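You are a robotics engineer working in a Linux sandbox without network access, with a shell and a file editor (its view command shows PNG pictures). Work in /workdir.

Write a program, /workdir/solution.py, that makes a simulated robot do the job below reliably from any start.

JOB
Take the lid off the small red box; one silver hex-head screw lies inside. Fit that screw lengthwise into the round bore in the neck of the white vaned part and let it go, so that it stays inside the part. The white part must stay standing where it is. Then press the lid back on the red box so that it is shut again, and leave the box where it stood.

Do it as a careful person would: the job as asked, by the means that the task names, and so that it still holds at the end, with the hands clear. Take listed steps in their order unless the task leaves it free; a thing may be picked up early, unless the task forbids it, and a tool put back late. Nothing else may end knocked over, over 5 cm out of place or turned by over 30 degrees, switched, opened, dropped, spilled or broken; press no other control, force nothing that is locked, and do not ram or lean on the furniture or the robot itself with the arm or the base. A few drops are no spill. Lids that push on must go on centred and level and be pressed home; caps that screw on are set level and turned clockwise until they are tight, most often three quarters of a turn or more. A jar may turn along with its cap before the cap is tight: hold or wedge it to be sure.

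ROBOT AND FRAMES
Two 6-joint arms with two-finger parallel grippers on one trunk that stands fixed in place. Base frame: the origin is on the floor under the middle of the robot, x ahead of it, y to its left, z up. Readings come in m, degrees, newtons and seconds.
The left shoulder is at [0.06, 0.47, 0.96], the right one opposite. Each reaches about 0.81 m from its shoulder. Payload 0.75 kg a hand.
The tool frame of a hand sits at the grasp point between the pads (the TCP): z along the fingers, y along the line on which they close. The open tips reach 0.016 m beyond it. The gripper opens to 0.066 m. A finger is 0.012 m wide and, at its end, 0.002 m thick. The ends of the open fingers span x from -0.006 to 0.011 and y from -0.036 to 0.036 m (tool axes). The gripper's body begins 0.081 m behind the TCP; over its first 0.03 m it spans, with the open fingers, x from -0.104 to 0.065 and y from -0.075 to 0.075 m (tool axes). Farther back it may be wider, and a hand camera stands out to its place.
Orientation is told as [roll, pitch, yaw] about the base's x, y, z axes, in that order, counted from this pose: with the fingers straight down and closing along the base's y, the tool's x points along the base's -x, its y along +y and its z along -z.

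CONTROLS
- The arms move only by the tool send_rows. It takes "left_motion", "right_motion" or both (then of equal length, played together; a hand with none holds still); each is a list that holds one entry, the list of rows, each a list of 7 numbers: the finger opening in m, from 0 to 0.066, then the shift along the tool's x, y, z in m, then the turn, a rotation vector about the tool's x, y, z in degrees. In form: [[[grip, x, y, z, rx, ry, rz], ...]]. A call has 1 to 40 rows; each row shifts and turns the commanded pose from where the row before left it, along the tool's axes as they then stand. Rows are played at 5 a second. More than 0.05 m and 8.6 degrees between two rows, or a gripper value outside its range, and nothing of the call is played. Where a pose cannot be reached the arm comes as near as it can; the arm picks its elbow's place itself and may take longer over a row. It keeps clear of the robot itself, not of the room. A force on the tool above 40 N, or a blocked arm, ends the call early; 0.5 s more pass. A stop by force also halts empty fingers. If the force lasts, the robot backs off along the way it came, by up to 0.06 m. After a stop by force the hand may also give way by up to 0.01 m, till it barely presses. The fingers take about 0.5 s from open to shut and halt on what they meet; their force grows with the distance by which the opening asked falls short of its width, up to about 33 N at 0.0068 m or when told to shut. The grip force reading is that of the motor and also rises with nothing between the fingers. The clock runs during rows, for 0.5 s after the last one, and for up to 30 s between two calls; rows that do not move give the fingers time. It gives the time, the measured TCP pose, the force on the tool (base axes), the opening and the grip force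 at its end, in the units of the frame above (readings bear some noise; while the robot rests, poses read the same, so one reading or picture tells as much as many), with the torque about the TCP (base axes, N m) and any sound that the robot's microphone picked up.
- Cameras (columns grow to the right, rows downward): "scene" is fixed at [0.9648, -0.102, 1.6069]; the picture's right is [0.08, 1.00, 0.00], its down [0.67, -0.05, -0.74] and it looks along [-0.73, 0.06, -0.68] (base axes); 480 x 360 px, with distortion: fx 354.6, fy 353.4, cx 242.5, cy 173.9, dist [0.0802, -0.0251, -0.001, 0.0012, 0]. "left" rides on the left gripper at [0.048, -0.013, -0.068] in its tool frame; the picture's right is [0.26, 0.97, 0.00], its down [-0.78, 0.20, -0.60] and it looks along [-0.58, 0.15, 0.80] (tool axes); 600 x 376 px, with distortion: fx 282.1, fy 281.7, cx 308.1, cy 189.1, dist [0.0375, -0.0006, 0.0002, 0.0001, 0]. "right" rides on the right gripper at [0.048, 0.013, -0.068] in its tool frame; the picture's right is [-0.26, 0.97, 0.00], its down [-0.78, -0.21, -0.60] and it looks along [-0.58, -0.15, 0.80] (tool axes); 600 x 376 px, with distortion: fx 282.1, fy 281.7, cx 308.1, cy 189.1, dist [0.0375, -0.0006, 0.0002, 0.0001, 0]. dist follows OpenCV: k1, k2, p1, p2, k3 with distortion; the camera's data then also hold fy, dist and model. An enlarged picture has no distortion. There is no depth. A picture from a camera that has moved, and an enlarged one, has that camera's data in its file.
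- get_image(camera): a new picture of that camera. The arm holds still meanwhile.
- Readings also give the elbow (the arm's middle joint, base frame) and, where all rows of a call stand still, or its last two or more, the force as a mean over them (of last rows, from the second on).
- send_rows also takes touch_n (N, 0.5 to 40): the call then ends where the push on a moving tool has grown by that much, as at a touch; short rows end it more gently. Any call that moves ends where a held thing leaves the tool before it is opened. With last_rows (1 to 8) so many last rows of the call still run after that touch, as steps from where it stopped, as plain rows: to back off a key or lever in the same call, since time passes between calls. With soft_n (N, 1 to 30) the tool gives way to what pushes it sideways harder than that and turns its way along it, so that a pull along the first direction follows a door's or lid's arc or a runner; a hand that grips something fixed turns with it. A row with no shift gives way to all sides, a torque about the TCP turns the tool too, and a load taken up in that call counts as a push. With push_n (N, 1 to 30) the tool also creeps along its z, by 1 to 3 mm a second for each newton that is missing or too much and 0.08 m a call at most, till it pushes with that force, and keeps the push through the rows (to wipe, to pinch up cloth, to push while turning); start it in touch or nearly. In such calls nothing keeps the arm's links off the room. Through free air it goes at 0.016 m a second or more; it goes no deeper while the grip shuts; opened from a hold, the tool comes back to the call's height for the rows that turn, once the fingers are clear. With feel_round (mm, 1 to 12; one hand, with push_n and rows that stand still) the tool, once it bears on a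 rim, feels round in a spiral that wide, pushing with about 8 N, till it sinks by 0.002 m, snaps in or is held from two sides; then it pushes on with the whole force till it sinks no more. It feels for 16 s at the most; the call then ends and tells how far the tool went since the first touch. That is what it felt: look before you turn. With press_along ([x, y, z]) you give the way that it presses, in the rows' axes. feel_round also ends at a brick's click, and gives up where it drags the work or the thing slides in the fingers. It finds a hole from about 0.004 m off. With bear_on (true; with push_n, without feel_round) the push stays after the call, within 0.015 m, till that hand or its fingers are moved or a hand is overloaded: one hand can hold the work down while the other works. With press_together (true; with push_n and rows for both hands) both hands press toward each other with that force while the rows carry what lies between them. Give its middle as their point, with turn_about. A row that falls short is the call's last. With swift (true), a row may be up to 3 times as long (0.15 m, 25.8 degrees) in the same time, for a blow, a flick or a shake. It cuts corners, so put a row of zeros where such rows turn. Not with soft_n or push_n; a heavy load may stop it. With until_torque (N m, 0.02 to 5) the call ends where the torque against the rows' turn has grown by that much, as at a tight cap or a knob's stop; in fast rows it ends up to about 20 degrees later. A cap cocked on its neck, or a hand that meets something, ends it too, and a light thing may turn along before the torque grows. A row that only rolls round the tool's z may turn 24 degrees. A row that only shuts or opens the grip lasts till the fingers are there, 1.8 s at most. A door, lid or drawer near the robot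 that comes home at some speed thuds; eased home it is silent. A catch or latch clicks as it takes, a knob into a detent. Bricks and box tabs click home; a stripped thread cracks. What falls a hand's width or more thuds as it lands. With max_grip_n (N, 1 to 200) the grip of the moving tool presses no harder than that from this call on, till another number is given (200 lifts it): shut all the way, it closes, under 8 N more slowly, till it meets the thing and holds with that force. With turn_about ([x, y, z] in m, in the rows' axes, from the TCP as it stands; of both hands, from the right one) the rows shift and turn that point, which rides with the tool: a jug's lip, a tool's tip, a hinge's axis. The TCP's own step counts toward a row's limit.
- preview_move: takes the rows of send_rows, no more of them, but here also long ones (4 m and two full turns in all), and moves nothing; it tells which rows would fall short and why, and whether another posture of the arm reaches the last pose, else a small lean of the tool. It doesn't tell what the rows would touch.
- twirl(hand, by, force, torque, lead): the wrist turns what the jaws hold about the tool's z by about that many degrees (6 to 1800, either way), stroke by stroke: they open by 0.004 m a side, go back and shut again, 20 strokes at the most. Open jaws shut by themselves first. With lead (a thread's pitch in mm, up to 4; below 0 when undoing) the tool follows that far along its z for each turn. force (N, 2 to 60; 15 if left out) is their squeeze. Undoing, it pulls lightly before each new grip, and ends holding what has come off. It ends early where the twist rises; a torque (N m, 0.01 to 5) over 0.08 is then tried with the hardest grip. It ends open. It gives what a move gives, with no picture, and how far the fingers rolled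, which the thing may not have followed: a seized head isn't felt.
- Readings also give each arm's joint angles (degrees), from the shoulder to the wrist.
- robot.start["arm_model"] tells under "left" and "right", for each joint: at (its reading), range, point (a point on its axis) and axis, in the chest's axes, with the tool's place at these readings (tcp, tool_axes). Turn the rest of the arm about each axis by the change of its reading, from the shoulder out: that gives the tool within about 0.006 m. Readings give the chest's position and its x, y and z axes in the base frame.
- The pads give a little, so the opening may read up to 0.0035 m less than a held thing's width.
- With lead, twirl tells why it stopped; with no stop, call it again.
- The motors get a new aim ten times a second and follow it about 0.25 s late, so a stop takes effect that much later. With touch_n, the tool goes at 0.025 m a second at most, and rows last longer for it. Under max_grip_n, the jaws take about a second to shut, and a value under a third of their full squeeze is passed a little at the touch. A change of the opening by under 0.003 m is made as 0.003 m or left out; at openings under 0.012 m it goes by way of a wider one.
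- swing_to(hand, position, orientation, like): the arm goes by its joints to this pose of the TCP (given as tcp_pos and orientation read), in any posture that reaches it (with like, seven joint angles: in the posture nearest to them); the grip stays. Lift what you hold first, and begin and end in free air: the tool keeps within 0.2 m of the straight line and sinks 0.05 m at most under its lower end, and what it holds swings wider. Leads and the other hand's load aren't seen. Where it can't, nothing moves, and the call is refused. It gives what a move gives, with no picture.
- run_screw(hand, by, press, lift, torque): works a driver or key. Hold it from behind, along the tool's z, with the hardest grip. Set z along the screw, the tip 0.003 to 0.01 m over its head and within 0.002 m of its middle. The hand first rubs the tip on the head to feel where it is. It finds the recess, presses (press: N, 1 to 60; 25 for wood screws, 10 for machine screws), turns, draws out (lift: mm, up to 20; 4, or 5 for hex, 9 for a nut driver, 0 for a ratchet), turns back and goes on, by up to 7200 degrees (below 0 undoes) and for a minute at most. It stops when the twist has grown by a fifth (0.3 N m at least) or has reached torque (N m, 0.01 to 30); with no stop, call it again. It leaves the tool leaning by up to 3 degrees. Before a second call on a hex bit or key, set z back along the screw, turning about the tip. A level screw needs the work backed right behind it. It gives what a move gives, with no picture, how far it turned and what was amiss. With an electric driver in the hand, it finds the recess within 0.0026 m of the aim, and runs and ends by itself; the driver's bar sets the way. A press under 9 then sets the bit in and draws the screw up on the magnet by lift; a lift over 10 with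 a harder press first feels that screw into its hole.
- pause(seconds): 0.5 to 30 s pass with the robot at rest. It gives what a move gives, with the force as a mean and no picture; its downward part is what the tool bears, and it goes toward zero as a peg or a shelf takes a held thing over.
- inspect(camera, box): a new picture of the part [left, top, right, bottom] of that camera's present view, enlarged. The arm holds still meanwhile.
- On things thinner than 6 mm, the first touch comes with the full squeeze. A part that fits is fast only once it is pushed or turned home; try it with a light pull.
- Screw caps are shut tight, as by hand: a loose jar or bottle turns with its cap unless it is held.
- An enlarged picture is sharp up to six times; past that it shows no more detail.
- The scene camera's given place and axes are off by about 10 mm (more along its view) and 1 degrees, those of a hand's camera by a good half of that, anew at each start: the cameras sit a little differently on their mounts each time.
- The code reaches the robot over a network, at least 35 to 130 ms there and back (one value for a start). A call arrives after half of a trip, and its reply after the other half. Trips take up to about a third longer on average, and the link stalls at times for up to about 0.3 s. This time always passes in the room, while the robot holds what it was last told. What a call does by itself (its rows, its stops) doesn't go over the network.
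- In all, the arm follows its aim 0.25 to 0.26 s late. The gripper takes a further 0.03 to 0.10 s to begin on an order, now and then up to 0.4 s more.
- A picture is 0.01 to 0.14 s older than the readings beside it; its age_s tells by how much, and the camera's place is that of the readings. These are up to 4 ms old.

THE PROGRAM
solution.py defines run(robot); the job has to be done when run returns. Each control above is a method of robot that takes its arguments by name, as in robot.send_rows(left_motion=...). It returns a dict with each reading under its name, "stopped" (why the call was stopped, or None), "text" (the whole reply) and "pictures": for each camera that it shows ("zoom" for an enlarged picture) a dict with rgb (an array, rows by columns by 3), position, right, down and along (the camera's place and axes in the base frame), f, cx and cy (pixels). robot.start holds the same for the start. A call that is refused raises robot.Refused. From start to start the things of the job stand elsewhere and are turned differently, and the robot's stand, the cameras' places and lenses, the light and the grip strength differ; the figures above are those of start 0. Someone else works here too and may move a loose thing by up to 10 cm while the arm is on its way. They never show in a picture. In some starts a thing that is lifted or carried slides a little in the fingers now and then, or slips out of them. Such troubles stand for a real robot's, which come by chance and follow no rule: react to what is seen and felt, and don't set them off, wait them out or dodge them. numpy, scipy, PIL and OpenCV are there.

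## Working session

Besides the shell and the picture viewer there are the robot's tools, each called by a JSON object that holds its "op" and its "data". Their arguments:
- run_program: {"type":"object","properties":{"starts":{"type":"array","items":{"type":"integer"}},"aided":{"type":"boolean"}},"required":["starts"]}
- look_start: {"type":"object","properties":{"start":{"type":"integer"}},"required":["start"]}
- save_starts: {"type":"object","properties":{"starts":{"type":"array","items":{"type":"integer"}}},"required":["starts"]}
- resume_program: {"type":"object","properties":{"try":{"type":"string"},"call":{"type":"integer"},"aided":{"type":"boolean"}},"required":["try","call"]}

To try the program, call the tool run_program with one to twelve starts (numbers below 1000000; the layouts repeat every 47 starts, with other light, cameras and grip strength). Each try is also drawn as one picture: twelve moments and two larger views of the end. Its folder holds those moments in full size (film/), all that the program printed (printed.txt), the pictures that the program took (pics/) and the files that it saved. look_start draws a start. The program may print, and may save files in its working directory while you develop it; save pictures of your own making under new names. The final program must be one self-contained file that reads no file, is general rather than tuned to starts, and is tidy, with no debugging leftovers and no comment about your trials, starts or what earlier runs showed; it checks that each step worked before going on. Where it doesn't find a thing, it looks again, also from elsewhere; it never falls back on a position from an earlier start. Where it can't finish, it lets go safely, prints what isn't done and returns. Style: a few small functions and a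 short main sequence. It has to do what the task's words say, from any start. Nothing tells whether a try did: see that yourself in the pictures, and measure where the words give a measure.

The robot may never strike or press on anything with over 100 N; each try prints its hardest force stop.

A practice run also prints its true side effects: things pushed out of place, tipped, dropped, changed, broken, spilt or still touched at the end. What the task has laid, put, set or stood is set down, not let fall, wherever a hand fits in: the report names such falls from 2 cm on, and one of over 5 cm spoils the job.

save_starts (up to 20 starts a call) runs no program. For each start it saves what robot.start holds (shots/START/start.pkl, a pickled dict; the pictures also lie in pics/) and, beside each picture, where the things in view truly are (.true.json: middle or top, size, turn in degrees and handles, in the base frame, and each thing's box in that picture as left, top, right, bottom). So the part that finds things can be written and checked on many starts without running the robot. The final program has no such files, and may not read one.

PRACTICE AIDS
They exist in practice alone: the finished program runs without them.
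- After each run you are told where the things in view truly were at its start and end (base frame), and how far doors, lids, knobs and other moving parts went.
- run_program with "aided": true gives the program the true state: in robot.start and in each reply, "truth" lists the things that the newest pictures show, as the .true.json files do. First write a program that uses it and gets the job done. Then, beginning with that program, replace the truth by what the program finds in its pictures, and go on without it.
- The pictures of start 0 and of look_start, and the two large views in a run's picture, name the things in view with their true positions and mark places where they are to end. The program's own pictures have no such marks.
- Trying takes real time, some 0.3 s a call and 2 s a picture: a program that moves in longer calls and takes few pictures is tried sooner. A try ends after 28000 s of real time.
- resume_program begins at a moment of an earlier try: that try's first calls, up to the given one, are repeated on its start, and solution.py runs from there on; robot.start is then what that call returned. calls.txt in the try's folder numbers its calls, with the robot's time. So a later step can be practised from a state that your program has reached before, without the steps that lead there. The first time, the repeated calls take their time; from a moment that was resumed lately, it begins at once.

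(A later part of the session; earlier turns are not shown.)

```bash
cd /workdir; cat dev/src/f_job.py; cat dev/debug.py; cat dev/build.sh dev/show.sh
```

```text
# ---------------------------------------------------------------- taking and laying down

def pinch(hand, thing, grip, widths):
    hand.relax()
    hand.jaws(0)
    note("  gripped", thing, hand.width, state())  # dbg
    if not widths[0] < hand.width < widths[1]:
        raise Trouble(f"the fingers missed the {thing}")
    hand.thing, hand.hold = thing, inv(grip)


def let_go(hand, width=OPEN):
    hand.relax()
    hand.thing = None
    hand.jaws(width)
    hand.move(shifted(hand.pose, -0.06 * hand.pose[:3, 2]))


def lid_pose(cell, name):
    return cell.lid if name == "lid" else lid_on(cell.box)


def take_handle(cell, hand, name, grip):
    """Pinch the lid's handle by its ends, on the box or on the bench."""
    goal = lambda: lid_pose(cell, name) @ grip
    check_part(cell, hand, goal())
    locate(cell, hand, name, goal()[:3, :3])
    hand.move(shifted(goal(), -0.03 * goal()[:3, 2]), trim=1)
    hand.move(goal(), 0.008, trim=2)
    pinch(hand, "lid", grip, 2 * HANDLE[1] + np.array([-0.005, 0.005]))
    cell.home, cell.lid = cell.box if cell.home is None else cell.home, None


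def lay_down(cell, hand):
    """Lay what a hand holds on a bare place of the bench."""
    grip, spot = inv(hand.hold), planned(cell, lambda: resting_place(cell, hand), f"there is no bare place for the {hand.thing}")
    travel(cell, hand, shifted(spot @ grip, 0.025 * Z))
    hand.move(shifted(spot @ grip, -0.003 * Z), 0.006)
    note("  laid", hand.thing, (spot - cell.box)[:2, 3] * 1e3, state())  # dbg
    cell.lid = spot if hand.thing == "lid" else cell.lid
    let_go(hand, OPEN if hand.thing == "lid" else NARROW)


def move_lid(cell, name):
    """Take the loose lid off the box or off the bench, and lay it in a handy place."""
    hand, grip = planned(cell, lambda: carrier(cell, lid_pose(cell, name)), "no hand reaches the lid")
    take_handle(cell, hand, name, grip)
    hand.move(shifted(hand.pose, 0.025 * Z), 0.005)
    park(cell, hand)
    lay_down(cell, hand)


def carry_box(cell, place):
    """Carry the shut box by its handle, just above the bench, to a new place."""
    hand, grip = planned(cell, lambda: carrier(cell, lid_on(cell.box), lid_on(place)), "no hand can carry the box")
    note("carry", hand.name, (place - cell.box)[:2, 3] * 1e3, round(yaw_of(inv(cell.box) @ place)))  # dbg
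    take_handle(cell, hand, "box", grip)
    hand.move(shifted(hand.pose, 0.005 * Z), 0.005)
    hand.move(shifted(lid_on(place) @ grip, 0.005 * Z), 0.012)
    hand.move(lid_on(place) @ grip, 0.005, trim=1)
    if not cell.shut:
        raise Trouble("the lid came off while the box was carried")
    cell.box = place
    let_go(hand)


# ---------------------------------------------------------------- opening the box

STROKES = ((5, 0, 4), (8, 0, 4), (9, 0, 4), (9, 0, 3), (9, 14, 0), (9, -28, 0), (9, 14, 0), (9, 0, -12), (9, 0, 12))    # N, mm aside, mm up


def pry(cell, holder, push, inward):
    """Press a fingertip on the box's wall and work it up under the lid's rim, then draw it back."""
    back = shifted(push, -0.012 * inward)
    holder.move(back, trim=1)
    holder.move(push, 0.005, trim=1)
    note("  pry from", state())  # dbg
    along = (holder.aim[:3, :3].T @ inward).tolist()
    for force, aside, up in STROKES:
        shift = (aside * np.cross(Z, inward) + up * Z) / 1000
        holder.play([holder.ik(shifted(holder.aim, share * shift), holder.q) for share in (0.5, 1)], push_n=force, press_along=along)
        shoved = (holder.pose - push)[:3, 3] @ inward
        note("  pry", force, aside, up, (holder.pose - push)[:3, 3] @ np.array([inward, np.cross(Z, inward), Z]).T * 1e3, state()[:64])  # dbg
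        if not cell.shut or cell.holding("lid") is None or shoved > 0.03:
            break
    holder.aim = holder.fk(holder.q + holder.pushing(force * inward, apply(holder.pose, TIP)))
    holder.move(back, 0.01)
    holder.settle(holder.q)
    return shoved


def pop_lid(cell):
    """One hand holds the lid up by its handle while the other pries at the box's end wall."""
    complaint = "the two hands cannot both reach the box"
    place = planned(cell, lambda: cell.box if opening_plan(cell, cell.box) else working_place(cell), complaint)
    if place is not cell.box:
        carry_box(cell, place)
    lifter, grip, push, inward = planned(cell, lambda: opening_plan(cell, cell.box), complaint)
    holder = cell.other(lifter)
    note("plan", lifter.name, np.degrees(holder.posture(cell.box @ push)), round(np.degrees(np.arccos(-push[2, 2]))))  # dbg
    take_handle(cell, lifter, "box", grip)
    check_part(cell, holder, cell.box @ push)
    locate(cell, holder, "box", (cell.box @ push)[:3, :3], 0.22)
    box, held_at, inward = cell.box, lifter.pose, cell.box[:3, :3] @ inward
    holder.jaws(NARROW)
    lifter.move(shifted(lifter.pose, 0.003 * Z))
    for lower in (0.003, 0, 0.007):
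        moved = (lifter.pose - held_at)[:3, 3]
        cell.box = shifted(box, moved * [1, 1, 0])
        shoved = pry(cell, holder, shifted(box @ push, moved - lower * Z), inward)
        if lifter.thing is None:
            raise Trouble("the handle slipped from the fingers")
        if not cell.shut:
            cell.box = shifted(cell.box, max(shoved - 0.005, 0) * inward)
            lifter.move(shifted(lifter.pose, 0.025 * Z), 0.005)
            note("  lifted", state())  # dbg
            park(cell, holder)
            return lifter
    raise Trouble("the lid did not come off")


def find_lid(cell):
    """Look for the lid after it has slipped from the fingers; one that lies loose on the box is lifted off."""
    spot = lambda view: recognise(view, LOOSE_LID, None, in_the_way(cell, view.hand, "lid"))
    found = search(cell, cell.nearest_first(cell.box)[0], cell.box[:3, 3], spot)
    if found:
        cell.lid = found[0]
        note("  found lid", off_truth("lid", cell.lid))  # dbg
        return
    move_lid(cell, "box")


# ---------------------------------------------------------------- the screw

def take_screw(cell):
    """Find the screw and pick it up by its shank."""
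    looker, target = cell.nearest_first(cell.box)[0], apply(cell.box, 0.02 * Z)
    park(cell, cell.other(looker))
    screw = search(cell, looker, target, lambda view: spot_screw(cell, view), TABLE + 0.08, overhead(target))
    if screw is None:
        raise Trouble("the screw is not to be seen")
    box = cell.box if screw[2, 3] > TABLE + FLOOR / 2 else None
    note("screw", box is not None, (inv(cell.box) @ screw)[:2, 3] * 1e3, round(yaw_of(inv(cell.box) @ screw), 1), state())  # dbg
    hand, grip = planned(cell, lambda: screw_plan(cell, screw, box) or screw_plan(cell, screw, box, False), "no hand reaches the screw")
    check_part(cell, hand, screw @ grip)
    if box is None:
        travel(cell, hand, view_pose(hand, (screw @ grip)[:3, :3], screw[:3, 3], 0.17))
        seen, screw = screw, spot_screw(cell, hand.look())
        if screw is None or distance(screw, seen) > 0.03 or abs(yaw_of(inv(seen) @ screw)) > 25:
            raise Trouble("the screw is not where it was")
    else:
        locate(cell, hand, "box", (screw @ grip)[:3, :3])
        screw = cell.box @ inv(box) @ screw
    goal = screw @ grip
    hand.jaws(PINCH)
    hand.move(shifted(goal, -0.05 * goal[:3, 2]), trim=2)
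    hand.move(goal, 0.006, trim=2)
    note("  at screw", hand.name, grip[1, 3], round(grip[1, 2], 2), (hand.pose - goal)[:3, 3] * 1e3, state())  # dbg
    pinch(hand, "screw", grip, (0.005, 0.013))
    hand.move(shifted(hand.pose, 0.06 * Z), 0.01)
    return hand


def drop_screw(cell, hand):
    """Lower the screw that a hand holds into the bore, and let it go."""
    try:
        pose = planned(cell, lambda: insertion(cell, hand, inv(hand.hold)), "this hand does not reach the bore")
    except Trouble:
        park(cell, hand)
        lay_down(cell, hand)
        raise
    check_part(cell, hand, mouth_view(hand, pose, cell.mouth), 1)
    mouth = see_mouth(cell, hand, pose)[1]
    if mouth is None:
        raise Trouble("the bore is not to be seen")
    goal = shifted(pose, mouth)
    above_rim = lambda pose, gap: shifted(pose, max(mouth[2] + gap - apply(pose, hand.load)[:, 2].min(), 0) * Z)
    hand.move(above_rim(hand.pose, 0.02))
    hand.move(above_rim(goal, 0.012), trim=2)
    note("  over bore", state())  # dbg
    hand.move(goal, 0.006, trim=1)
    miss = (hand.pose - goal)[:3, 3]
    note("  in bore", hand.width, miss * 1e3, state())  # dbg
    if hand.thing is None or norm(miss[:2]) > 0.008 or miss[2] > 0.005:
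        raise Trouble("the screw did not enter the bore")
    hand.relax()
    for width in (NARROW, 0) * 6:
        if hand.thing:
            hand.jaws(width)
            note("  released", hand.width, state())  # dbg
    if hand.thing:
        raise Trouble("the screw does not leave the fingers")
    hand.move(shifted(hand.pose, 0.03 * Z))
    hand.jaws(OPEN)
    view, mouth = see_mouth(cell, hand, pose)
    if mouth is not None and not mouth_is_clear(view, mouth):
        raise Trouble("the screw has not gone down the bore")
    cell.fitted = True


# ---------------------------------------------------------------- shutting the box

def see_held_lid(cell, hand, goal):
    """See how the lid sits in the fingers, from where it hides the box behind it."""
    ray = apply(goal, hand.camera[:3, 3]) - (goal @ hand.hold)[:3, 3]
    travel(cell, hand, shifted(goal, 0.045 * ray / norm(ray)))
    hand.hold = fit_held_lid(hand.look(), hand.hold)


def press_on(cell, hand, goal):
    """Set the lid on the rim and press; gives how far off the goal it landed, and how far it dragged the box."""
    hand.move(shifted(goal, 0.007 * Z), 0.008, trim=1)
    hand.move(shifted(goal, -0.003 * Z), 0.004)
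    rest, landed = hand.q, hand.pose
    note("  landed", (hand.pose - goal)[:3, 3] * 1e3, state()[:66])  # dbg
    for force in (6, 10, 14):
        if not cell.shut:
            hand.play([rest + hand.pushing(-force * Z, goal[:3, 3])] * 2)
    note("  pressed", force, (hand.pose - landed)[:3, 3] * 1e3, state()[:66])  # dbg
    return (landed - goal)[:3, 3] * [1, 1, 0], (hand.pose - landed)[:3, 3] * [1, 1, 0]


def snap_on(cell, hand, turned):
    """Press the lid on where it likeliest fits, ruling out each place where it does not snap."""
    offsets = grid((-0.006, -0.006), (0.0061, 0.0061), 0.001).reshape(-1, 3)
    chances = np.exp(-(norm(offsets, axis=1) / 0.003) ** 2)
    for _ in range(7):
        offset = offsets[chances.argmax()]
        miss, drag = press_on(cell, hand, shifted(lid_on(cell.box), offset) @ turned @ inv(hand.hold))
        cell.box = shifted(cell.box, drag)
        if cell.shut:
            return
        chances *= 1 - 0.9 * np.exp(-(norm(offsets - offset - miss, axis=1) / 0.0025) ** 4)
        hand.move(shifted(hand.pose, 0.006 * Z), 0.006)
    raise Trouble("the lid did not snap on")


def press_lid(cell):
    """Take the lid from the bench, centre it over the box and press till it snaps."""
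    try:
        hand, grip, turned = planned(cell, lambda: shutting_plan(cell, cell.lid), "no hand reaches both the lid and the box")
    except Trouble:
        move_lid(cell, "lid")
        raise
    check_part(cell, hand, lid_on(cell.box) @ turned @ grip)
    locate(cell, hand, "box", (cell.box @ turned @ grip)[:3, :3])
    error_at_box = hand.error
    take_handle(cell, hand, "lid", grip)
    hand.move(shifted(hand.pose, 0.015 * Z), 0.008)
    hand.error = error_at_box
    see_held_lid(cell, hand, lid_on(cell.box) @ turned @ grip)
    snap_on(cell, hand, turned)
    let_go(hand)


# ---------------------------------------------------------------- the job

def take_lid_off(cell):
    if cell.shut:
        lay_down(cell, pop_lid(cell))
    if cell.lid is None:
        find_lid(cell)


def fit_screw(cell):
    if not cell.fitted:
        drop_screw(cell, cell.holding("screw") or take_screw(cell))


def put_lid_on(cell):
    if cell.holding("screw"):
        lay_down(cell, cell.holding("screw"))
    if not cell.shut and cell.lid is None:
        find_lid(cell)
    if not cell.shut:
        press_lid(cell)


def put_box_back(cell):
    put_lid_on(cell)
    for _ in range(3 * (cell.home is not None)):
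        hand, grip = planned(cell, lambda: carrier(cell, lid_on(cell.box)), "no hand reaches the box")
        locate(cell, hand, "box", (cell.box @ grip)[:3, :3])
        twist = (yaw_of(inv(cell.box) @ cell.home) + 90) % 180 - 90
        if distance(cell.box, cell.home) < 0.01 and abs(twist) < 6:
            return
        places = lambda: places_round(standing(*cell.home[:2, 3], yaw_of(cell.box) + twist), 0.012, (0, 12, -12))
        carry_box(cell, planned(cell, lambda: first(filter(partial(can_carry, cell), places())), "no hand can carry the box"))


def clear_hands(cell):
    """Free the hands and draw them clear; the shut box is set down, a loose lid is laid aside, the screw is kept."""
    for hand in sorted(cell.hands, key=lambda hand: bool(hand.thing)):
        hand.settle(hand.q)
        if hand.thing == "lid" and cell.shut:
            hand.move(shifted(hand.pose, (TABLE + BOX[2] - (hand.pose @ hand.hold)[2, 3]) * Z), 0.004)
            let_go(hand)
        elif hand.thing and hand.pose[2, 3] < PART_TOP + 0.05:
            hand.move(shifted(hand.pose, 0.03 * Z), 0.008)
        elif hand.pose[2, 3] < TABLE + 0.08:
            let_go(hand, min(hand.width + 0.006, OPEN))
        if hand.thing == "lid":
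            lay_down(cell, hand)
        park(cell, hand)


def persist(cell, step, attempts=7):
    """Try a step till it works; gives whether it did."""
    for _ in range(attempts):
        try:
            step(cell)
            note("done", step.__name__, state())  # dbg
            return True
        except Trouble as trouble:
            print(f"{step.__name__}: {trouble}")
            note("    ", state())  # dbg
        if step is not clear_hands:
            persist(cell, clear_hands, 3)
    print("Not done:", step.__name__)
    return False


def run(robot):
    robot = watch(robot)  # dbg
    cell = Cell(robot)
    if persist(cell, survey):
        if persist(cell, take_lid_off):
            persist(cell, fit_screw)
        if persist(cell, put_lid_on):
            persist(cell, put_box_back)
    persist(cell, clear_hands, 3)


import time, pickle
np.set_printoptions(precision=1, suppress=True, linewidth=220)
class Watch:
    def __init__(s, robot):
        s.robot, s.start, s.Refused, s.truth, s.t, s.n, s.pics = robot, robot.start, robot.Refused, {}, 0, 0, []
        s.take(robot.start)
    def take(s, r):
        s.t = r.get("time_s", s.t)
        for k in s.truth: s.truth[k]["old"] = "~"
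        for t in r.get("truth", []) or []: s.truth[t["name"]] = dict(t, old="")
        for l in r["text"].splitlines():
            if not l.startswith(("left_", "right_", "chest", "time_s", "truth", "arm_model")) and s.n and "picture" not in l and "joints allow" not in l and "so far" not in l and l != "taken": print("   TEXT", s.n, l[:260])
    def __getattr__(s, k):
        def f(**a):
            r = getattr(s.robot, k)(**a); s.n += 1; s.take(r); return r
        return f
def watch(robot):
    global W
    W = Watch(robot); return W
def note(*a): print("%3d" % W.n, *a)
def state():
    out = []
    for k, n in (("parts box", "B"), ("parts box lid", "L"), ("boxed bolt", "S"), ("calibration master", "W")):
        t = W.truth.get(k)
        if t: out.append("%s%s(%.1f %.1f %.1f y%d t%d)" % (n, t["old"], *(np.array(t["centre"]) * 1e3), t["yaw"], t["tilt"]))
    return " ".join(out)
def off_truth(name, pose):
    t = W.truth.get({"box": "parts box", "lid": "parts box lid"}[name])
    return t and ("off", (pose[:2, 3] - t["centre"][:2]) * 1e3)
def snapshot(cell, hand=None):
    if W.truth: W.get_image(camera=hand.name if hand else "scene")
_look = Hand.look
def _logged(self):
    p = self.call("get_image", camera=self.name)["pictures"][self.name]
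    W.pics.append(dict(n=W.n, hand=self.name, pic=p, q=self.q, width=self.width, error=self.error, usual=self.usual_error, camera=self.camera, truth={k: dict(v) for k, v in W.truth.items()}))
    return View(p, self)
Hand.look = _logged
_run = run
def run(robot):
    t = time.process_time()
    try: _run(robot)
    finally:
        print("cpu", round(time.process_time() - t), "sim", W.t, "calls", W.n)
        pickle.dump((dict(robot.start), W.pics), open("looks.pkl", "wb"))
cd /workdir
if [ "$1" = final ]; then cat dev/src/[a-s]_*.py | grep -v '# dbg$' > solution.py; else cat dev/src/[a-s]_*.py dev/debug.py $2 > solution.py; fi
python3 -c "import ast;ast.parse(open('solution.py').read())"; wc -l solution.py
# usage: show.sh RUN START [pattern to drop]
grep -v "streak\|  head \| mouth\|route${3:+\|$3}" /workdir/runs/$1_start$2/printed.txt | sed 's/\.0\b//g; s/  */ /g' | cut -c1-${W:-170}
```

```bash
cd /workdir; cat dev/src/b_see.py; cat dev/p2.py; cat dev/pall.sh; cat dev/mkres.py; cat dev/lk.py
```

```text
# ---------------------------------------------------------------- the red box and its lid

def slab(half_x, half_y, radius, heights):
    """The corners of an upright block with rounded vertical edges."""
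    angles = np.linspace(0, np.pi / 2, 4)
    corner = np.c_[half_x + radius * (np.cos(angles) - 1), half_y + radius * (np.sin(angles) - 1)]
    return np.array([[sx * x, sy * y, z] for (x, y), sx, sy, z in product(corner, (1, -1), (1, -1), heights)])


OPEN_BOX = [np.vstack([slab(*BOX[:2] - inset, 0.008 - inset, [z]) for inset, z in
                       ((0.0011, 0.0015), (0, 0.009), (0, BOX[2] - 0.0022), (0.0022, BOX[2]))])]
LOOSE_LID = [slab(*LID[:2], 0.0016, (0, LID[2])), slab(*HANDLE[:2], 0.002, (LID[2], HANDLE[2] - 0.0005))]
SHUT_BOX = OPEN_BOX + [part + BOX[2] * Z for part in LOOSE_LID]


def redness(view):
    """How red each pixel is once the colour cast is taken out, and the mask of the red ones."""
    rgb = cv2.GaussianBlur(view.rgb, (0, 0), 0.7)
    plain = rgb[(rgb.max(2) < 1.7 * rgb.min(2)) & (rgb[..., 1] > 25)]
    if len(plain) > 500:
        rgb = rgb / np.median(plain / plain[:, 1:2], axis=0)
    red = rgb[..., 0] - rgb[..., 1]
    mask = (red > 0.36 * rgb[..., 0]) & (red > 14) & (rgb[..., 0] > 1.15 * rgb[..., 2])
    return red, cv2.morphologyEx(mask.astype(np.uint8), cv2.MORPH_OPEN, np.ones((3, 3), np.uint8))


def red_patches(view, hidden=()):
    """Each sizeable red patch: its convex hull, and those points of its outline that are true edges."""
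    (red, mask), clear, patches = redness(view), view.clear(hidden), []
    for contour in cv2.findContours(mask * clear, cv2.RETR_EXTERNAL, cv2.CHAIN_APPROX_NONE)[0]:
        if cv2.contourArea(contour) < 400:
            continue
        hull, pixels = cv2.convexHull(contour), contour[:, 0].astype(float)
        normals = -normals_of(np.roll(pixels, -3, 0) - np.roll(pixels, 3, 0))
        probes = pixels[:, None] + normals[:, None] * np.arange(-3, 3.1, 0.25)[:, None]
        levels = sample(red, probes)
        inside = np.clip((levels - levels[:, -1:]) / (levels[:, :1] - levels[:, -1:] + 1e-6), 0, 1).mean(1)
        edge = pixels + normals * (6.25 * inside - 2.58)[:, None]
        dent = np.array([cv2.pointPolygonTest(hull, tuple(p), True) for p in pixels])
        good = (levels[:, 0] - levels[:, -1] > 14) & (sample(clear, probes[:, -1], 0) > 0) & (dent < 2)
        if good.sum() > 30:
            patches.append((hull[:, 0], edge[good][::1 + good.sum() // 150]))
    return patches


def outline_misses(view, camera, pixels, shape):
    """Signed distances in pixels from the red silhouette of a shape, seen from a camera pose in its frame."""
    def misses(part):
        corners = view.project(part, camera)
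        hull = corners[cv2.convexHull(corners.astype(np.float32), returnPoints=False)[:, 0]]
        normals = normals_of(np.roll(hull, -1, 0) - hull)
        return (pixels @ normals.T - (hull * normals).sum(1)).max(1)

    return np.min([misses(part) for part in shape], 0)


def robust_fit(misses, x, spread, scales):
    first = x
    for scale in scales:
        x = least_squares(lambda y: np.r_[misses(y), scale * np.tanh((y - first) / spread / 3) * 3], x,
                          loss="cauchy", f_scale=scale, x_scale=spread, max_nfev=20).x
    return x


def fit_red(sightings, shape, pose):
    """Fit the place of a red thing together with the joint errors of the arms that saw it.
    Gives its pose, those errors, and by how many pixels the worst of the outlines misses."""
    hands = list(dict.fromkeys(view.hand for view, _ in sightings))
    errors = lambda x: dict(zip(hands, x[3:].reshape(-1, 6)))
    place = lambda x: standing(*x[:3], pose[2, 3])

    def misses(x):
        return [outline_misses(view, inv(place(x)) @ view.hand.fk(view.q + errors(x)[view.hand]) @ view.hand.camera,
                               pixels, shape) for view, pixels in sightings]

    x = robust_fit(lambda x: np.concatenate(misses(x)), np.r_[pose[:2, 3], yaw_of(pose), np.ravel([h.usual_error for h in hands])],
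                   np.r_[0.03, 0.03, 15, [0.02] * 6 * len(hands)], (20, 5, 2, 0.7))
    return place(x), errors(x), max(np.percentile(np.abs(m), 70) for m in misses(x))


def recognise(view, shape, near=None, hidden=()):
    """The pose, joint errors and edge points of the red patch that has this shape; None if there is none."""
    corners, fits = np.vstack(shape), []
    for hull, pixels in red_patches(view, hidden):
        middle = view.onto([(hull.min(0) + hull.max(0)) / 2], TABLE + corners[:, 2].mean())[0]
        if norm(middle - (view.pose if near is None else near)[:3, 3]) > (0.8 if near is None else 0.16):
            continue
        guesses = [standing(*middle[:2], yaw + (0 if near is None else yaw_of(near))) for yaw in (0, 60, -60)]
        for guess in guesses if near is None else [near] + guesses:
            pose, errors, miss = fit_red([(view, pixels)], shape, guess)
            seen = view.project(apply(pose, corners), view.hand.fk(view.q + errors[view.hand]) @ view.hand.camera)
            share = cv2.contourArea(hull) / cv2.contourArea(cv2.convexHull(seen.astype(np.float32)))
            if miss < 1.2 and 0.6 < share < 1.15 and np.abs(errors[view.hand] - view.hand.usual_error).max() < 0.12:
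                fits.append((miss, pose, errors[view.hand], pixels))
                if miss < 0.5:
                    break
    return min(fits, key=lambda fit: fit[0])[1:] if fits else None


def fit_held_lid(view, expected):
    """The lid's pose in the frame of the hand that holds it."""
    patches = red_patches(view)
    if not patches:
        raise Trouble("the lid is not in the hand")
    pixels = max(patches, key=lambda patch: cv2.contourArea(patch[0]))[1]
    grasp = frame(position=HANDLE[2] / 2 * Z)
    place = lambda x: expected @ grasp @ frame(cv2.Rodrigues(x[3:])[0], x[:3]) @ inv(grasp)
    misses = lambda x: outline_misses(view, inv(place(x)) @ view.hand.camera, pixels, LOOSE_LID[:1])
    x = robust_fit(misses, np.zeros(6), np.array([0.004, 0.003, 0.004, 0.04, 0.08, 0.08]), (20, 5, 2, 0.7))
    note("held lid", x[:3] * 1e3, np.degrees(x[3:]), np.percentile(np.abs(misses(x)), [50, 70, 90]))  # dbg
    if np.median(np.abs(misses(x))) > 1.5:
        raise Trouble("the lid is not in the hand")
    return place(x)


def head_sign(view, screw):
    """How much broader a streak is at its +y end than at its -y end."""
    tint = np.log(view.rgb + 12)
    tint -= 0.8 * tint.mean(2, keepdims=True)

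    def bulge(end):
        flanks = list(product((-0.0045, -0.0035, 0.0035, 0.0045, -0.011, -0.01, 0.01, 0.011), end * np.arange(0.017, 0.035, 0.001), [0.011]))
        near, far = np.stack([sample(tint[..., c], view.project(apply(screw, flanks))) for c in range(3)], 1).reshape(2, 4, -1, 3)
        return np.convolve(norm(near - far, axis=2).mean(0), np.ones(5) / 5, "valid").max()

    return bulge(1) - bulge(-1)


def find_screw(view, floor, mask):
    """The pose of the bright, screw-sized streak within a mask, lying at this height; its head is toward +y."""
    light = cv2.GaussianBlur(view.rgb.min(2), (0, 0), 0.8)
    ground = cv2.morphologyEx(cv2.GaussianBlur(light, (0, 0), 1.5), cv2.MORPH_OPEN, np.ones((17, 17)))
    bright = ((light > 1.25 * ground + 22) & mask).astype(np.uint8)
    count, labels = cv2.connectedComponents(cv2.morphologyEx(bright, cv2.MORPH_CLOSE, np.ones((4, 4))))
    found = []
    for pixels in (np.argwhere(labels == label)[:, ::-1] for label in np.flatnonzero(np.bincount(labels.ravel()) > 80)[1:]):
        points = view.onto(pixels, floor + HEAD / 2)[:, :2]
        axes = np.linalg.svd(points - points.mean(0), full_matrices=False)[2]
        along, across = axes @ points.T
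        (low, high), breadth = np.percentile(along, [0.5, 99.5]), np.ptp(np.percentile(across, [10, 90]))
        note("   streak", round(high - low, 4), round(breadth, 4), len(points))  # dbg
        if 0.042 < high - low < 0.068 and 0.0025 < breadth < 0.012:
            yaw = np.degrees(np.arctan2(-axes[0, 0], axes[0, 1]))
            at = lambda middle, yaw: standing(*np.array([middle, np.median(across)]) @ axes, yaw, floor)
            sign = head_sign(view, at((low + high) / 2, yaw))
            screw = at(low + 0.028, yaw) if sign > 0 else at(high - 0.028, yaw + 180)
            note("   head", round(sign, 2))  # dbg
            if sample(mask, view.project(apply(screw, [[0, y, HEAD / 2] for y in (-0.031, 0.026)])), 0).all():
                found.append((light[pixels[:, 1], pixels[:, 0]].sum(), screw))
    return max(found, key=lambda item: item[0])[1] if found else None


# ---------------------------------------------------------------- the white part and the bench

def circle(radius, z, count=36):
    angles = np.linspace(0, 2 * np.pi, count, endpoint=False)
    return np.c_[radius * np.cos(angles), radius * np.sin(angles), np.full(count, z)]


def grid(low, high, gap):
    xs, ys = np.meshgrid(np.arange(low[0], high[0], gap), np.arange(low[1], high[1], gap), indexing="ij")
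    return np.dstack([xs, ys, np.zeros_like(xs)])


def spot_mouth(view, around, span, hidden):
    """The likeliest place of the white part's mouth in a view, and how well it stands out there."""
    places, clear = grid(around[:2] - span, around[:2] + span, 0.003).reshape(-1, 1, 3), view.clear(hidden)
    places = places[sample(clear, view.project(places[:, 0] + PART_TOP * Z), 0) > 0]
    if len(places) == 0:
        return around, 0
    light = np.log(cv2.GaussianBlur(view.rgb.min(2), (0, 0), 1.2) + 15)
    light = np.where(clear, light - np.median(light[clear]), 0)
    ring = lambda image, radius, z: sample(image, view.project(places + circle(radius, z, 16)))
    rim = ring(light, (NECK + BORE) / 2, PART_TOP)
    edges = sum(np.minimum(rim - ring(light, radius, PART_TOP), 0.4).mean(1) for radius in (BORE - 0.005, NECK + 0.005))
    foot = np.median(ring(light, 0.035, TABLE + 0.075) + 1 - ring(clear, 0.035, TABLE + 0.075), 1)
    score = edges * np.maximum(np.minimum(np.median(rim, 1), foot + 0.4), 0)
    return places[score.argmax(), 0] + PART_TOP * Z, score.max()


def find_mouth(view, around, span, hidden=()):
    """The middle of the bore's mouth, from the two edges of its bright rim; None if it does not show."""
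    def contour(x):
        pixels = [view.project(x + circle(radius, 0, 60)) for radius in (BORE, NECK)]
        normals = [side * normals_of(np.roll(p, -1, 0) - np.roll(p, 1, 0)) for p, side in zip(pixels, (-1, 1))]
        return np.vstack(pixels), np.vstack(normals)

    mouth, score = spot_mouth(view, around, span, hidden)
    if score < 0.15:
        span < 0.2 and note("   no mouth", round(score, 2))  # dbg
        return None
    mouth, share = fit_edges(view.grey, view.clear(hidden), contour, mouth, np.array([0.02, 0.02, 0.008]))
    note("   mouth", mouth * 1e3, round(score, 2), round(share, 2))  # dbg
    return mouth if share > 0.36 and abs(mouth[2] - PART_TOP) < 0.025 else None


def mouth_is_clear(view, mouth):
    """Whether a view shows next to no sharp edges within the bore's mouth."""
    points = grid((-BORE, -BORE), (BORE, BORE), 0.001).reshape(-1, 3)
    pixels = view.project(mouth + points[norm(points, axis=1) < BORE - 0.004])
    edges = np.hypot(*np.gradient(np.log(view.grey + 20))) * view.clear()
    note("   clutter", [int((sample(edges, pixels) > t).sum()) for t in (0.03, 0.05, 0.08, 0.12)])  # dbg
    return (sample(edges, pixels) > 0.08).sum() < 50


CELL = 0.005
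BENCH = grid((0.1, -0.6), (0.8, 0.65), CELL) + TABLE * Z


def bare_bench(view, seeds, box):
    """Which cells of BENCH a view shows as the smooth surface that runs round the seed points, or as the box."""
    soft = cv2.GaussianBlur(np.log(view.grey + 20), (0, 0), 1.2)
    smooth = (np.hypot(*np.gradient(soft)) < 0.012) & view.clear()
    labels = cv2.connectedComponents(cv2.erode(smooth.astype(np.uint8), np.ones((3, 3))))[1]
    votes = np.bincount(sample(labels, view.project(seeds), 0).astype(int))
    bench = np.isin(labels, [label for label in np.flatnonzero(votes >= 6) if label]) | view.covered(box) & view.clear()
    return sample(cv2.dilate(bench.astype(np.uint8), np.ones((7, 7))), view.project(BENCH), 0) > 0


def map_bench(views, box, mouth):
    """Two maps of distances: to whatever is not bare bench, and to the large unknown things that stand on it."""
    seeds = np.vstack([box[:3, 3] + circle(0.08, 0), [p for p in circle(0.07, TABLE) + mouth * [1, 1, 0] if p[0] > mouth[0]]])
    bare = np.any([bare_bench(view, seeds, apply(box, np.vstack(SHUT_BOX))) for view in views], 0)
    wider_than = lambda mask, size: cv2.morphologyEx(mask.astype(np.uint8), cv2.MORPH_OPEN, cv2.getStructuringElement(
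        cv2.MORPH_ELLIPSE, (int(size / CELL),) * 2)) > 0
    taken = wider_than(~bare, 0.016)
    tall = wider_than(taken & (np.cumsum(bare, 0) > 4) & (norm(BENCH[..., :2] - mouth[:2], axis=2) > 0.08), 0.056)
    return [CELL * distance_transform_edt(~mask) for mask in (taken, tall)]


def lookup(distances, points):
    return map_coordinates(distances, ((points[:, :2] - BENCH[0, 0, :2]) / CELL).T, order=0, mode="nearest")


# ---------------------------------------------------------------- calibration

FINGER_EDGES = np.array([[[17.5, 22.35, -30], [7.98, 2.14, 17.19]], [[7.98, -0.07, 17.19], [-1.85, -0.07, 17.19]],
                         [[-1.85, -0.07, 17.19], [-22.52, 5.62, -40]]]) / 1000


def calibrate_camera(hand, views):
    """Find how the camera really sits on the hand, from the silhouette of the open fingers."""
    view, grey = views[0], np.max([v.grey for v in views], 0)
    points, ahead = [], []
    for side, ((a, b), count) in product((1, -1), zip(FINGER_EDGES + Y * OPEN / 2, (20, 6, 20))):
        line = np.linspace(a, b, count + 2)[1:-1] * [1, side, 1]
        points += list(line)
        ahead += list(line - side * 0.01 * (b - a) * [1, side, 1])
    camera = lambda x: shifted(hand.mount, x[:3]) @ frame(cv2.Rodrigues(x[3:])[0])

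    def contour(x):
        pixels = view.project(points, camera(x))
        return pixels, normals_of(view.project(ahead, camera(x)) - pixels)

    grid = np.array(list(product(np.arange(-0.018, 0.0181, 0.0015), repeat=3)))
    pixels, normals = view.project(points - grid[:, None], hand.mount), contour(np.zeros(6))[1]
    soft = cv2.GaussianBlur(np.log(grey + 10), (0, 0), 1.5)
    rise = np.clip(sample(soft, pixels + 2 * normals) - sample(soft, pixels - 2 * normals), -0.1, 0.4)
    x, share = fit_edges(grey, view.valid, contour, np.r_[grid[rise.mean(1).argmax()], 0, 0, 0], np.repeat([0.005, 0.006], 3))
    if share < 0.4:
        raise Trouble(f"the {hand.name} camera does not show its fingers")
    hand.camera = camera(x)
def note(*a): pass
exec(open('/workdir/dev/off.py').read())
sys.path.insert(0,'/workdir/dev'); from lay import things
def fake(s):
    st=pickle.load(open(f'/workdir/shots/{s}/start.pkl','rb')); c=Cell(types.SimpleNamespace(start=st))
    th=things(s)+(things(s+47) if s+47<60 else []); g=lambda n:sorted({tuple(t['centre'][:2]) for t in th if t['name']==n})
    b=g('parts box')[0]; w=g('calibration master')[0]; cs=[x for x in g('swirler casting') if x[0]<.72]
    nom=min((.38,.43,.48),key=lambda x:abs(x-b[0])) if not cs else round(cs[0][0]-.18,2)
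    if not cs: cs=[(nom+.18,-.135),(nom+.19,.005)]
    if len(cs)==1 and cs[0][1]>-.05: cs=[(cs[0][0]-.01,cs[0][1]-.14),cs[0]]; nom=cs[0][0]-.18
    c.box=standing(*b); c.mouth=np.r_[w,PART_TOP]; P=BENCH[...,:2]
    tall=np.any([norm(P-x,axis=2)<.055 for x in cs],0)|(P[...,0]>nom+.28)
    right=min(max(cs[0][1]-.215,-.43),b[1]-.1)
    taken=tall|(P[...,0]<nom-.16)|(P[...,1]<right)|(norm(P-w,axis=2)<.06)
    for h in c.hands: h.q=h.posture(home(h))
    c.free,c.tall=[CELL*distance_transform_edt(~m) for m in(taken,tall)]
    return c
if __name__=='__main__':
  for s in map(int,sys.argv[1:]):
    c=fake(s); t=time.time()
    try:
        box=c.box; stand=box if opening_plan(c,box) else working_place(c); A,grip,push,inw=opening_plan(c,stand); c.box=stand
        ang=lambda p:(round(np.degrees(np.arctan2(p[1,2],p[0,2]))),round(np.degrees(np.arccos(-p[2,2]))))
        A.q=A.posture(lid_on(stand)@grip); spot=first(bare_spots(c,A,grip,stand)); B=c.other(A)
        print(s,box[:2,3],c.mouth[:2],A.name,'lean',ang(grip)[1],'stand',(stand-box)[:2,3],round(yaw_of(stand)),'push',ang(push),round(np.degrees(np.arccos(abs(push[2,0])/np.sqrt(1-push[2,2]**2)*.9999))),np.degrees(B.posture(stand@push)).round(),'spot',(spot-stand)[:2,3],round(yaw_of(spot)),end=' ')
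        for h in c.hands: h.q=h.posture(home(h))
        for y in (.005,.018):
            g=screw_plan(c,stand@frame(position=(0,y,FLOOR)),stand)
            if g is not None: h,g=g; p=insertion(c,h,g); d=round(p[2,3],3); print('|',h.name[0],ang(g),round(g[1,3],3),'ins',ang(p),'up' if p[2,0]>0 else 'down',d,end=' ')
            else: print('| NONE',end=' ')
        print(round(time.time()-t,1))
    except Trouble as e: print(s,c.box[:2,3],c.mouth[:2],e,round(time.time()-t,1))
export OMP_NUM_THREADS=1 OPENBLAS_NUM_THREADS=1; cd /workdir; (timeout 500 python3 dev/p2.py 3 7 25 33 42 45 22 43 19 12 34 13 35 39 26 1 36 11 44 8 46 9 20 > /tmp/p1.txt 2>&1 &  timeout 500 python3 dev/p2.py 30 15 17 32 37 40 4 16 21 23 27 29 6 14 24 10 31 28 41 18 0 38 2 5 > /tmp/p2.txt 2>&1; wait); cat /tmp/p1.txt /tmp/p2.txt | sed 's/  */ /g; s/0\././g; s/\. / /g'
# python3 dev/mkres.py RUN START N body.py : resume experiment with the calibration that the run had at look N
import sys,pickle,subprocess,numpy as np
run,s,n,body=sys.argv[1:5]
st,P=pickle.load(open(f'/workdir/runs/{run}_start{s}/looks.pkl','rb'))
cal={}
for p in P:
    if p['n']<=int(n): cal[p['hand']]=(p['error'].tolist(),p['usual'].tolist(),p['camera'].tolist())
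open('/tmp/body.py','w').write('CAL=%r\n'%cal+'''
def calibrated(robot,grips):
    cell=resumed(robot,grips)
    for h in cell.hands: h.error,h.usual_error,h.camera=map(np.array,CAL[h.name])
    return cell
'''+open(body).read())
subprocess.run(['python3','/workdir/dev/rs.py',s,'/tmp/body.py'])
def note(*a): print(*a)
exec(open('/workdir/dev/off.py').read())
def looks(run):
    run=glob.glob(f'/workdir/runs/{run}')[0]
    st,P=pickle.load(open(run+'/looks.pkl','rb')); c=Cell(types.SimpleNamespace(start=st)); out={}
    def get(n):
        d=[p for p in P if p['n']==n][0]; h=[h for h in c.hands if h.name==d['hand']][0]
        h.q,h.width,h.error,h.usual_error,h.camera=d['q'],d['width'],d['error'],d['usual'],d['camera']
        v=View(d['pic'],h); v.truth=d['truth']; v.n=n; return v
    return c,get,[p['n'] for p in P]
def lab(v,im=None):
    im=np.ascontiguousarray(np.clip(v.rgb if im is None else im,0,255).astype(np.uint8)); cv2.putText(im,f'{v.n} {v.hand.name}',(5,20),0,.7,(255,255,0),2); return im
if __name__=='__main__':
    c,get,ns=looks(sys.argv[1]); print(ns)
    sel=[n for n in ns if int(sys.argv[2])<=n<=int(sys.argv[3])]
    sheet([lab(get(n)) for n in sel],3,float(sys.argv[4]) if len(sys.argv)>4 else .75)
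```

```bash
cd /workdir; W=170 bash dev/show.sh 112 23 "pry " | head -70; echo; W=170 bash dev/show.sh 112 27 "pry " | head -50
```

```text
 46 calibrated 10 0.75 [-0.3 -0.1 -0. 0.8 -1.7 -3. ] [-2. -0.5 0.4 3.7 -0.3 1.2]
 46 done survey B(448 -50 802 y-90 t0) L~(448 -50 835 y-90 t0) W(475 225 860 y25 t0)
 46 carry right [-30. 30.] 0
 48 located box right [-2.3 0.7] 0.5 [-0. -0.1 0. 0.5 0.1 0. ] ('off', array([ 4.8, -1.8]))
 54 gripped lid 0.049 B(448 -48 805 y-90 t0) L(448 -48 838 y-90 t0) W(475 225 860 y25 t0)
 62 plan left [ 27.6 40.2 104.4 -78.8 -57.6 127.2] 70
 64 located box left [-0.7 1.6] -0.6 [ 0. -0.1 -0. 0.5 0.1 0. ] ('off', array([ 4.4, -0.9]))
 71 gripped lid 0.049 B(420 -21 803 y-91 t0) L(420 -21 835 y-91 t0) W(475 225 860 y25 t0)
 74 located box right [-0.7 -0.2] -0.2 [-0. 0.3 0.1 0.2 -0.4 0.2] ('off', array([ 4.7, -0.1]))
 TEXT 82 heard: pop
 85 lifted B(422 -11 802 y-91 t0) L(420 -23 872 y-91 t1) W(475 225 860 y25 t0)
take_lid_off: the left hand has no clear way
 89 B(422 -11 802 y-91 t0) L(421 -26 882 y-91 t2) W(475 225 860 y25 t0)
clear_hands: the left hand has no clear way
 92 B(422 -11 802 y-91 t0) L(420 -25 913 y-91 t1) W(475 225 860 y25 t0)
clear_hands: the left hand has no clear way
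 95 B(422 -11 802 y-91 t0) L(418 -26 943 y-91 t2) W(475 225 860 y25 t0)
clear_hands: the left hand has no clear way
 98 B(422 -11 802 y-91 t0) L(417 -26 968 y-91 t1) W(475 225 860 y25 t0)
Not done: clear_hands
147 located box right [4. 4.] 0.3 [0. 0. 0. 0.4 0. 0. ] ('off', array([ 4.8, -1. ]))
154 gripped lid 0 B(422 -11 802 y-91 t0) L(257 362 1112 y-89 t24) S(421 0 793 y-90 t0) W(475 225 860 y25 t0)
take_lid_off: the fingers missed the lid
154 B(422 -11 802 y-91 t0) L(257 362 1112 y-89 t24) S(421 0 793 y-90 t0) W(475 225 860 y25 t0)
clear_hands: the left hand has no clear way
161 B(422 -11 802 y-91 t0) L(257 362 1112 y-89 t24) S(421 0 793 y-90 t0) W(475 225 860 y25 t0)
clear_hands: the left hand has no clear way
163 B(422 -11 802 y-91 t0) L(256 362 1111 y-89 t24) S(421 0 793 y-90 t0) W(475 225 860 y25 t0)
clear_hands: the left hand has no clear way
165 B(422 -11 802 y-91 t0) L(256 363 1109 y-89 t25) S(421 0 793 y-90 t0) W(475 225 860 y25 t0)
Not done: clear_hands
215 located box right [2.4 0.7] -0.1 [ 0. 0.1 -0.1 0.2 -0.2 0.1] ('off', array([ 7.3, -0.3]))
222 gripped lid 0 B(422 -11 802 y-91 t0) L(258 362 1111 y-89 t24) S(421 0 793 y-90 t0) W(475 225 860 y25 t0)
take_lid_off: the fingers missed the lid
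222 B(422 -11 802 y-91 t0) L(258 362 1111 y-89 t24) S(421 0 793 y-90 t0) W(475 225 860 y25 t0)
clear_hands: the left hand has no clear way
229 B(422 -11 802 y-91 t0) L(258 362 1112 y-89 t24) S(421 0 793 y-90 t0) W(475 225 860 y25 t0)
clear_hands: the left hand has no clear way
231 B(422 -11 802 y-91 t0) L(257 363 1110 y-89 t24) S(421 0 793 y-90 t0) W(475 225 860 y25 t0)
clear_hands: the left hand has no clear way
233 B(422 -11 802 y-91 t0) L(257 363 1109 y-89 t24) S(421 0 793 y-90 t0) W(475 225 860 y25 t0)
Not done: clear_hands
283 located box right [0.1 0.2] -0.1 [ 0. 0. -0.1 0.2 -0.3 0.1] ('off', array([ 7.4, -0.1]))
290 gripped lid 0 B(422 -11 802 y-91 t0) L(258 362 1111 y-89 t24) S(421 0 793 y-90 t0) W(475 225 860 y25 t0)
take_lid_off: the fingers missed the lid
290 B(422 -11 802 y-91 t0) L(258 362 1111 y-89 t24) S(421 0 793 y-90 t0) W(475 225 860 y25 t0)
clear_hands: the left hand has no clear way
297 B(422 -11 802 y-91 t0) L(257 362 1112 y-89 t24) S(421 0 793 y-90 t0) W(475 225 860 y25 t0)
clear_hands: the left hand has no clear way
299 B(422 -11 802 y-91 t0) L(257 363 1110 y-89 t24) S(421 0 793 y-90 t0) W(475 225 860 y25 t0)
clear_hands: the left hand has no clear way
301 B(422 -11 802 y-91 t0) L(257 363 1109 y-89 t25) S(421 0 793 y-90 t0) W(475 225 860 y25 t0)
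Not done: clear_hands
351 located box right [0.5 0.2] -0 [ 0. 0.1 -0.1 0.2 -0.3 0.1] ('off', array([7.9, 0.1]))
358 gripped lid 0 B(422 -11 802 y-91 t0) L(257 362 1111 y-89 t24) S(421 0 793 y-90 t0) W(475 225 860 y25 t0)
take_lid_off: the fingers missed the lid
358 B(422 -11 802 y-91 t0) L(257 362 1111 y-89 t24) S(421 0 793 y-90 t0) W(475 225 860 y25 t0)
clear_hands: the left hand has no clear way
365 B(422 -11 802 y-91 t0) L(257 362 1112 y-89 t24) S(421 0 793 y-90 t0) W(475 225 860 y25 t0)
clear_hands: the left hand has no clear way
367 B(422 -11 802 y-91 t0) L(257 362 1111 y-89 t24) S(421 0 793 y-90 t0) W(475 225 860 y25 t0)
clear_hands: the left hand has no clear way
369 B(422 -11 802 y-91 t0) L(256 362 1109 y-89 t24) S(421 0 793 y-90 t0) W(475 225 860 y25 t0)
Not done: clear_hands
419 located box right [-0.4 -0.7] 0.1 [ 0. 0.1 -0.1 0.2 -0.3 0.1] ('off', array([ 7.5, -0.7]))
426 gripped lid 0 B(422 -11 802 y-91 t0) L(259 361 1112 y-89 t24) S(421 0 793 y-90 t0) W(475 225 860 y25 t0)
take_lid_off: the fingers missed the lid
426 B(422 -11 802 y-91 t0) L(259 361 1112 y-89 t24) S(421 0 793 y-90 t0) W(475 225 860 y25 t0)
clear_hands: the left hand has no clear way
433 B(422 -11 802 y-91 t0) L(259 361 1112 y-89 t24) S(421 0 793 y-90 t0) W(475 225 860 y25 t0)

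 44 calibrated 10 1.11 [-2. -0.2 0.2 4.5 0.3 -2. ] [-0.2 -0.2 0.1 0.6 -0.5 -1.5]
 44 done survey B(545 -50 802 y-90 t0) L~(545 -50 835 y-90 t0) W(430 162 860 y73 t0)
 44 carry right [-60. 30.] 0
 49 located box right [-5.2 -2.9] -0.1 [-0. -0.1 0.2 0.3 0.7 -0.1] ('off', array([-1.3, -1.1]))
 56 gripped lid 0.0489 B(543 -49 803 y-91 t0) L(543 -49 836 y-91 t0) W(430 162 860 y73 t0)
 64 plan left [ 27.8 42.3 99.5 -67.4 -48.6 127.4] 70
 68 located box left [2.7 2.2] -0.5 [ 0.1 -0.1 0. 0.3 0. 0. ] ('off', array([ 2.6, -0. ]))
 75 gripped lid 0.0488 B(491 -16 803 y-90 t0) L(491 -16 836 y-90 t0) W(430 162 860 y73 t0)
 78 located box right [-2.9 2.5] 0.3 [-0.1 0.6 0. 0.2 -0.5 0.1] ('off', array([-1.4, 2.5]))
 TEXT 86 heard: pop
 89 lifted B(494 -4 802 y-93 t0) L(490 -16 872 y-90 t0) W(430 162 860 y73 t0)
take_lid_off: the left hand has no clear way
 93 B(494 -4 802 y-93 t0) L(491 -18 883 y-90 t1) W(430 162 860 y73 t0)
clear_hands: the left hand has no clear way
 96 B(494 -4 802 y-93 t0) L(489 -18 913 y-90 t2) W(430 162 860 y73 t0)
clear_hands: the left hand has no clear way
 99 B(494 -4 802 y-93 t0) L(488 -18 942 y-90 t2) W(430 162 860 y73 t0)
clear_hands: the left hand has no clear way
102 B(494 -4 802 y-93 t0) L(485 -15 957 y-89 t1) W(430 162 860 y73 t0)
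Not done: clear_hands
154 located box right [5.3 4.4] -3.2 [0. 0.1 0.1 0.2 0.1 0. ] ('off', array([-0.6, 1.4]))
161 gripped lid 0 B(494 -4 802 y-93 t0) L(265 362 1114 y-90 t34) S(494 5 793 y-91 t0) W(430 162 860 y73 t0)
take_lid_off: the fingers missed the lid
161 B(494 -4 802 y-93 t0) L(265 362 1114 y-90 t34) S(494 5 793 y-91 t0) W(430 162 860 y73 t0)
clear_hands: the left hand has no clear way
168 B(494 -4 802 y-93 t0) L(265 362 1114 y-90 t34) S(494 5 793 y-91 t0) W(430 162 860 y73 t0)
clear_hands: the left hand has no clear way
170 B(494 -4 802 y-93 t0) L(264 362 1113 y-90 t35) S(494 5 793 y-91 t0) W(430 162 860 y73 t0)
clear_hands: the left hand has no clear way
172 B(494 -4 802 y-93 t0) L(264 363 1111 y-90 t35) S(494 5 793 y-91 t0) W(430 162 860 y73 t0)
Not done: clear_hands
224 located box right [ 1.4 -0.1] 0 [ 0. 0.1 0. 0.3 -0.1 0.1] ('off', array([0.7, 1.3]))
231 gripped lid 0 B(494 -4 802 y-93 t0) L(264 362 1114 y-90 t34) S(494 5 793 y-91 t0) W(430 162 860 y73 t0)
take_lid_off: the fingers missed the lid
231 B(494 -4 802 y-93 t0) L(264 362 1114 y-90 t34) S(494 5 793 y-91 t0) W(430 162 860 y73 t0)
clear_hands: the left hand has no clear way
239 B(494 -4 802 y-93 t0) L(264 362 1114 y-90 t34) S(494 5 793 y-91 t0) W(430 162 860 y73 t0)
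clear_hands: the left hand has no clear way
241 B(494 -4 802 y-93 t0) L(264 362 1113 y-90 t34) S(494 5 793 y-91 t0) W(430 162 860 y73 t0)
clear_hands: the left hand has no clear way
243 B(494 -4 802 y-93 t0) L(263 362 1112 y-90 t35) S(494 5 793 y-91 t0) W(430 162 860 y73 t0)
Not done: clear_hands
295 located box right [ 0. -0.4] 0 [ 0. 0.1 0.1 0.3 -0. 0.1] ('off', array([0.7, 0.9]))
302 gripped lid 0 B(494 -4 802 y-93 t0) L(265 362 1113 y-90 t34) S(494 5 793 y-91 t0) W(430 162 860 y73 t0)
take_lid_off: the fingers missed the lid
302 B(494 -4 802 y-93 t0) L(265 362 1113 y-90 t34) S(494 5 793 y-91 t0) W(430 162 860 y73 t0)
clear_hands: the left hand has no clear way
310 B(494 -4 802 y-93 t0) L(264 362 1114 y-90 t34) S(494 5 793 y-91 t0) W(430 162 860 y73 t0)
clear_hands: the left hand has no clear way
312 B(494 -4 802 y-93 t0) L(264 362 1112 y-90 t34) S(494 5 793 y-91 t0) W(430 162 860 y73 t0)
```

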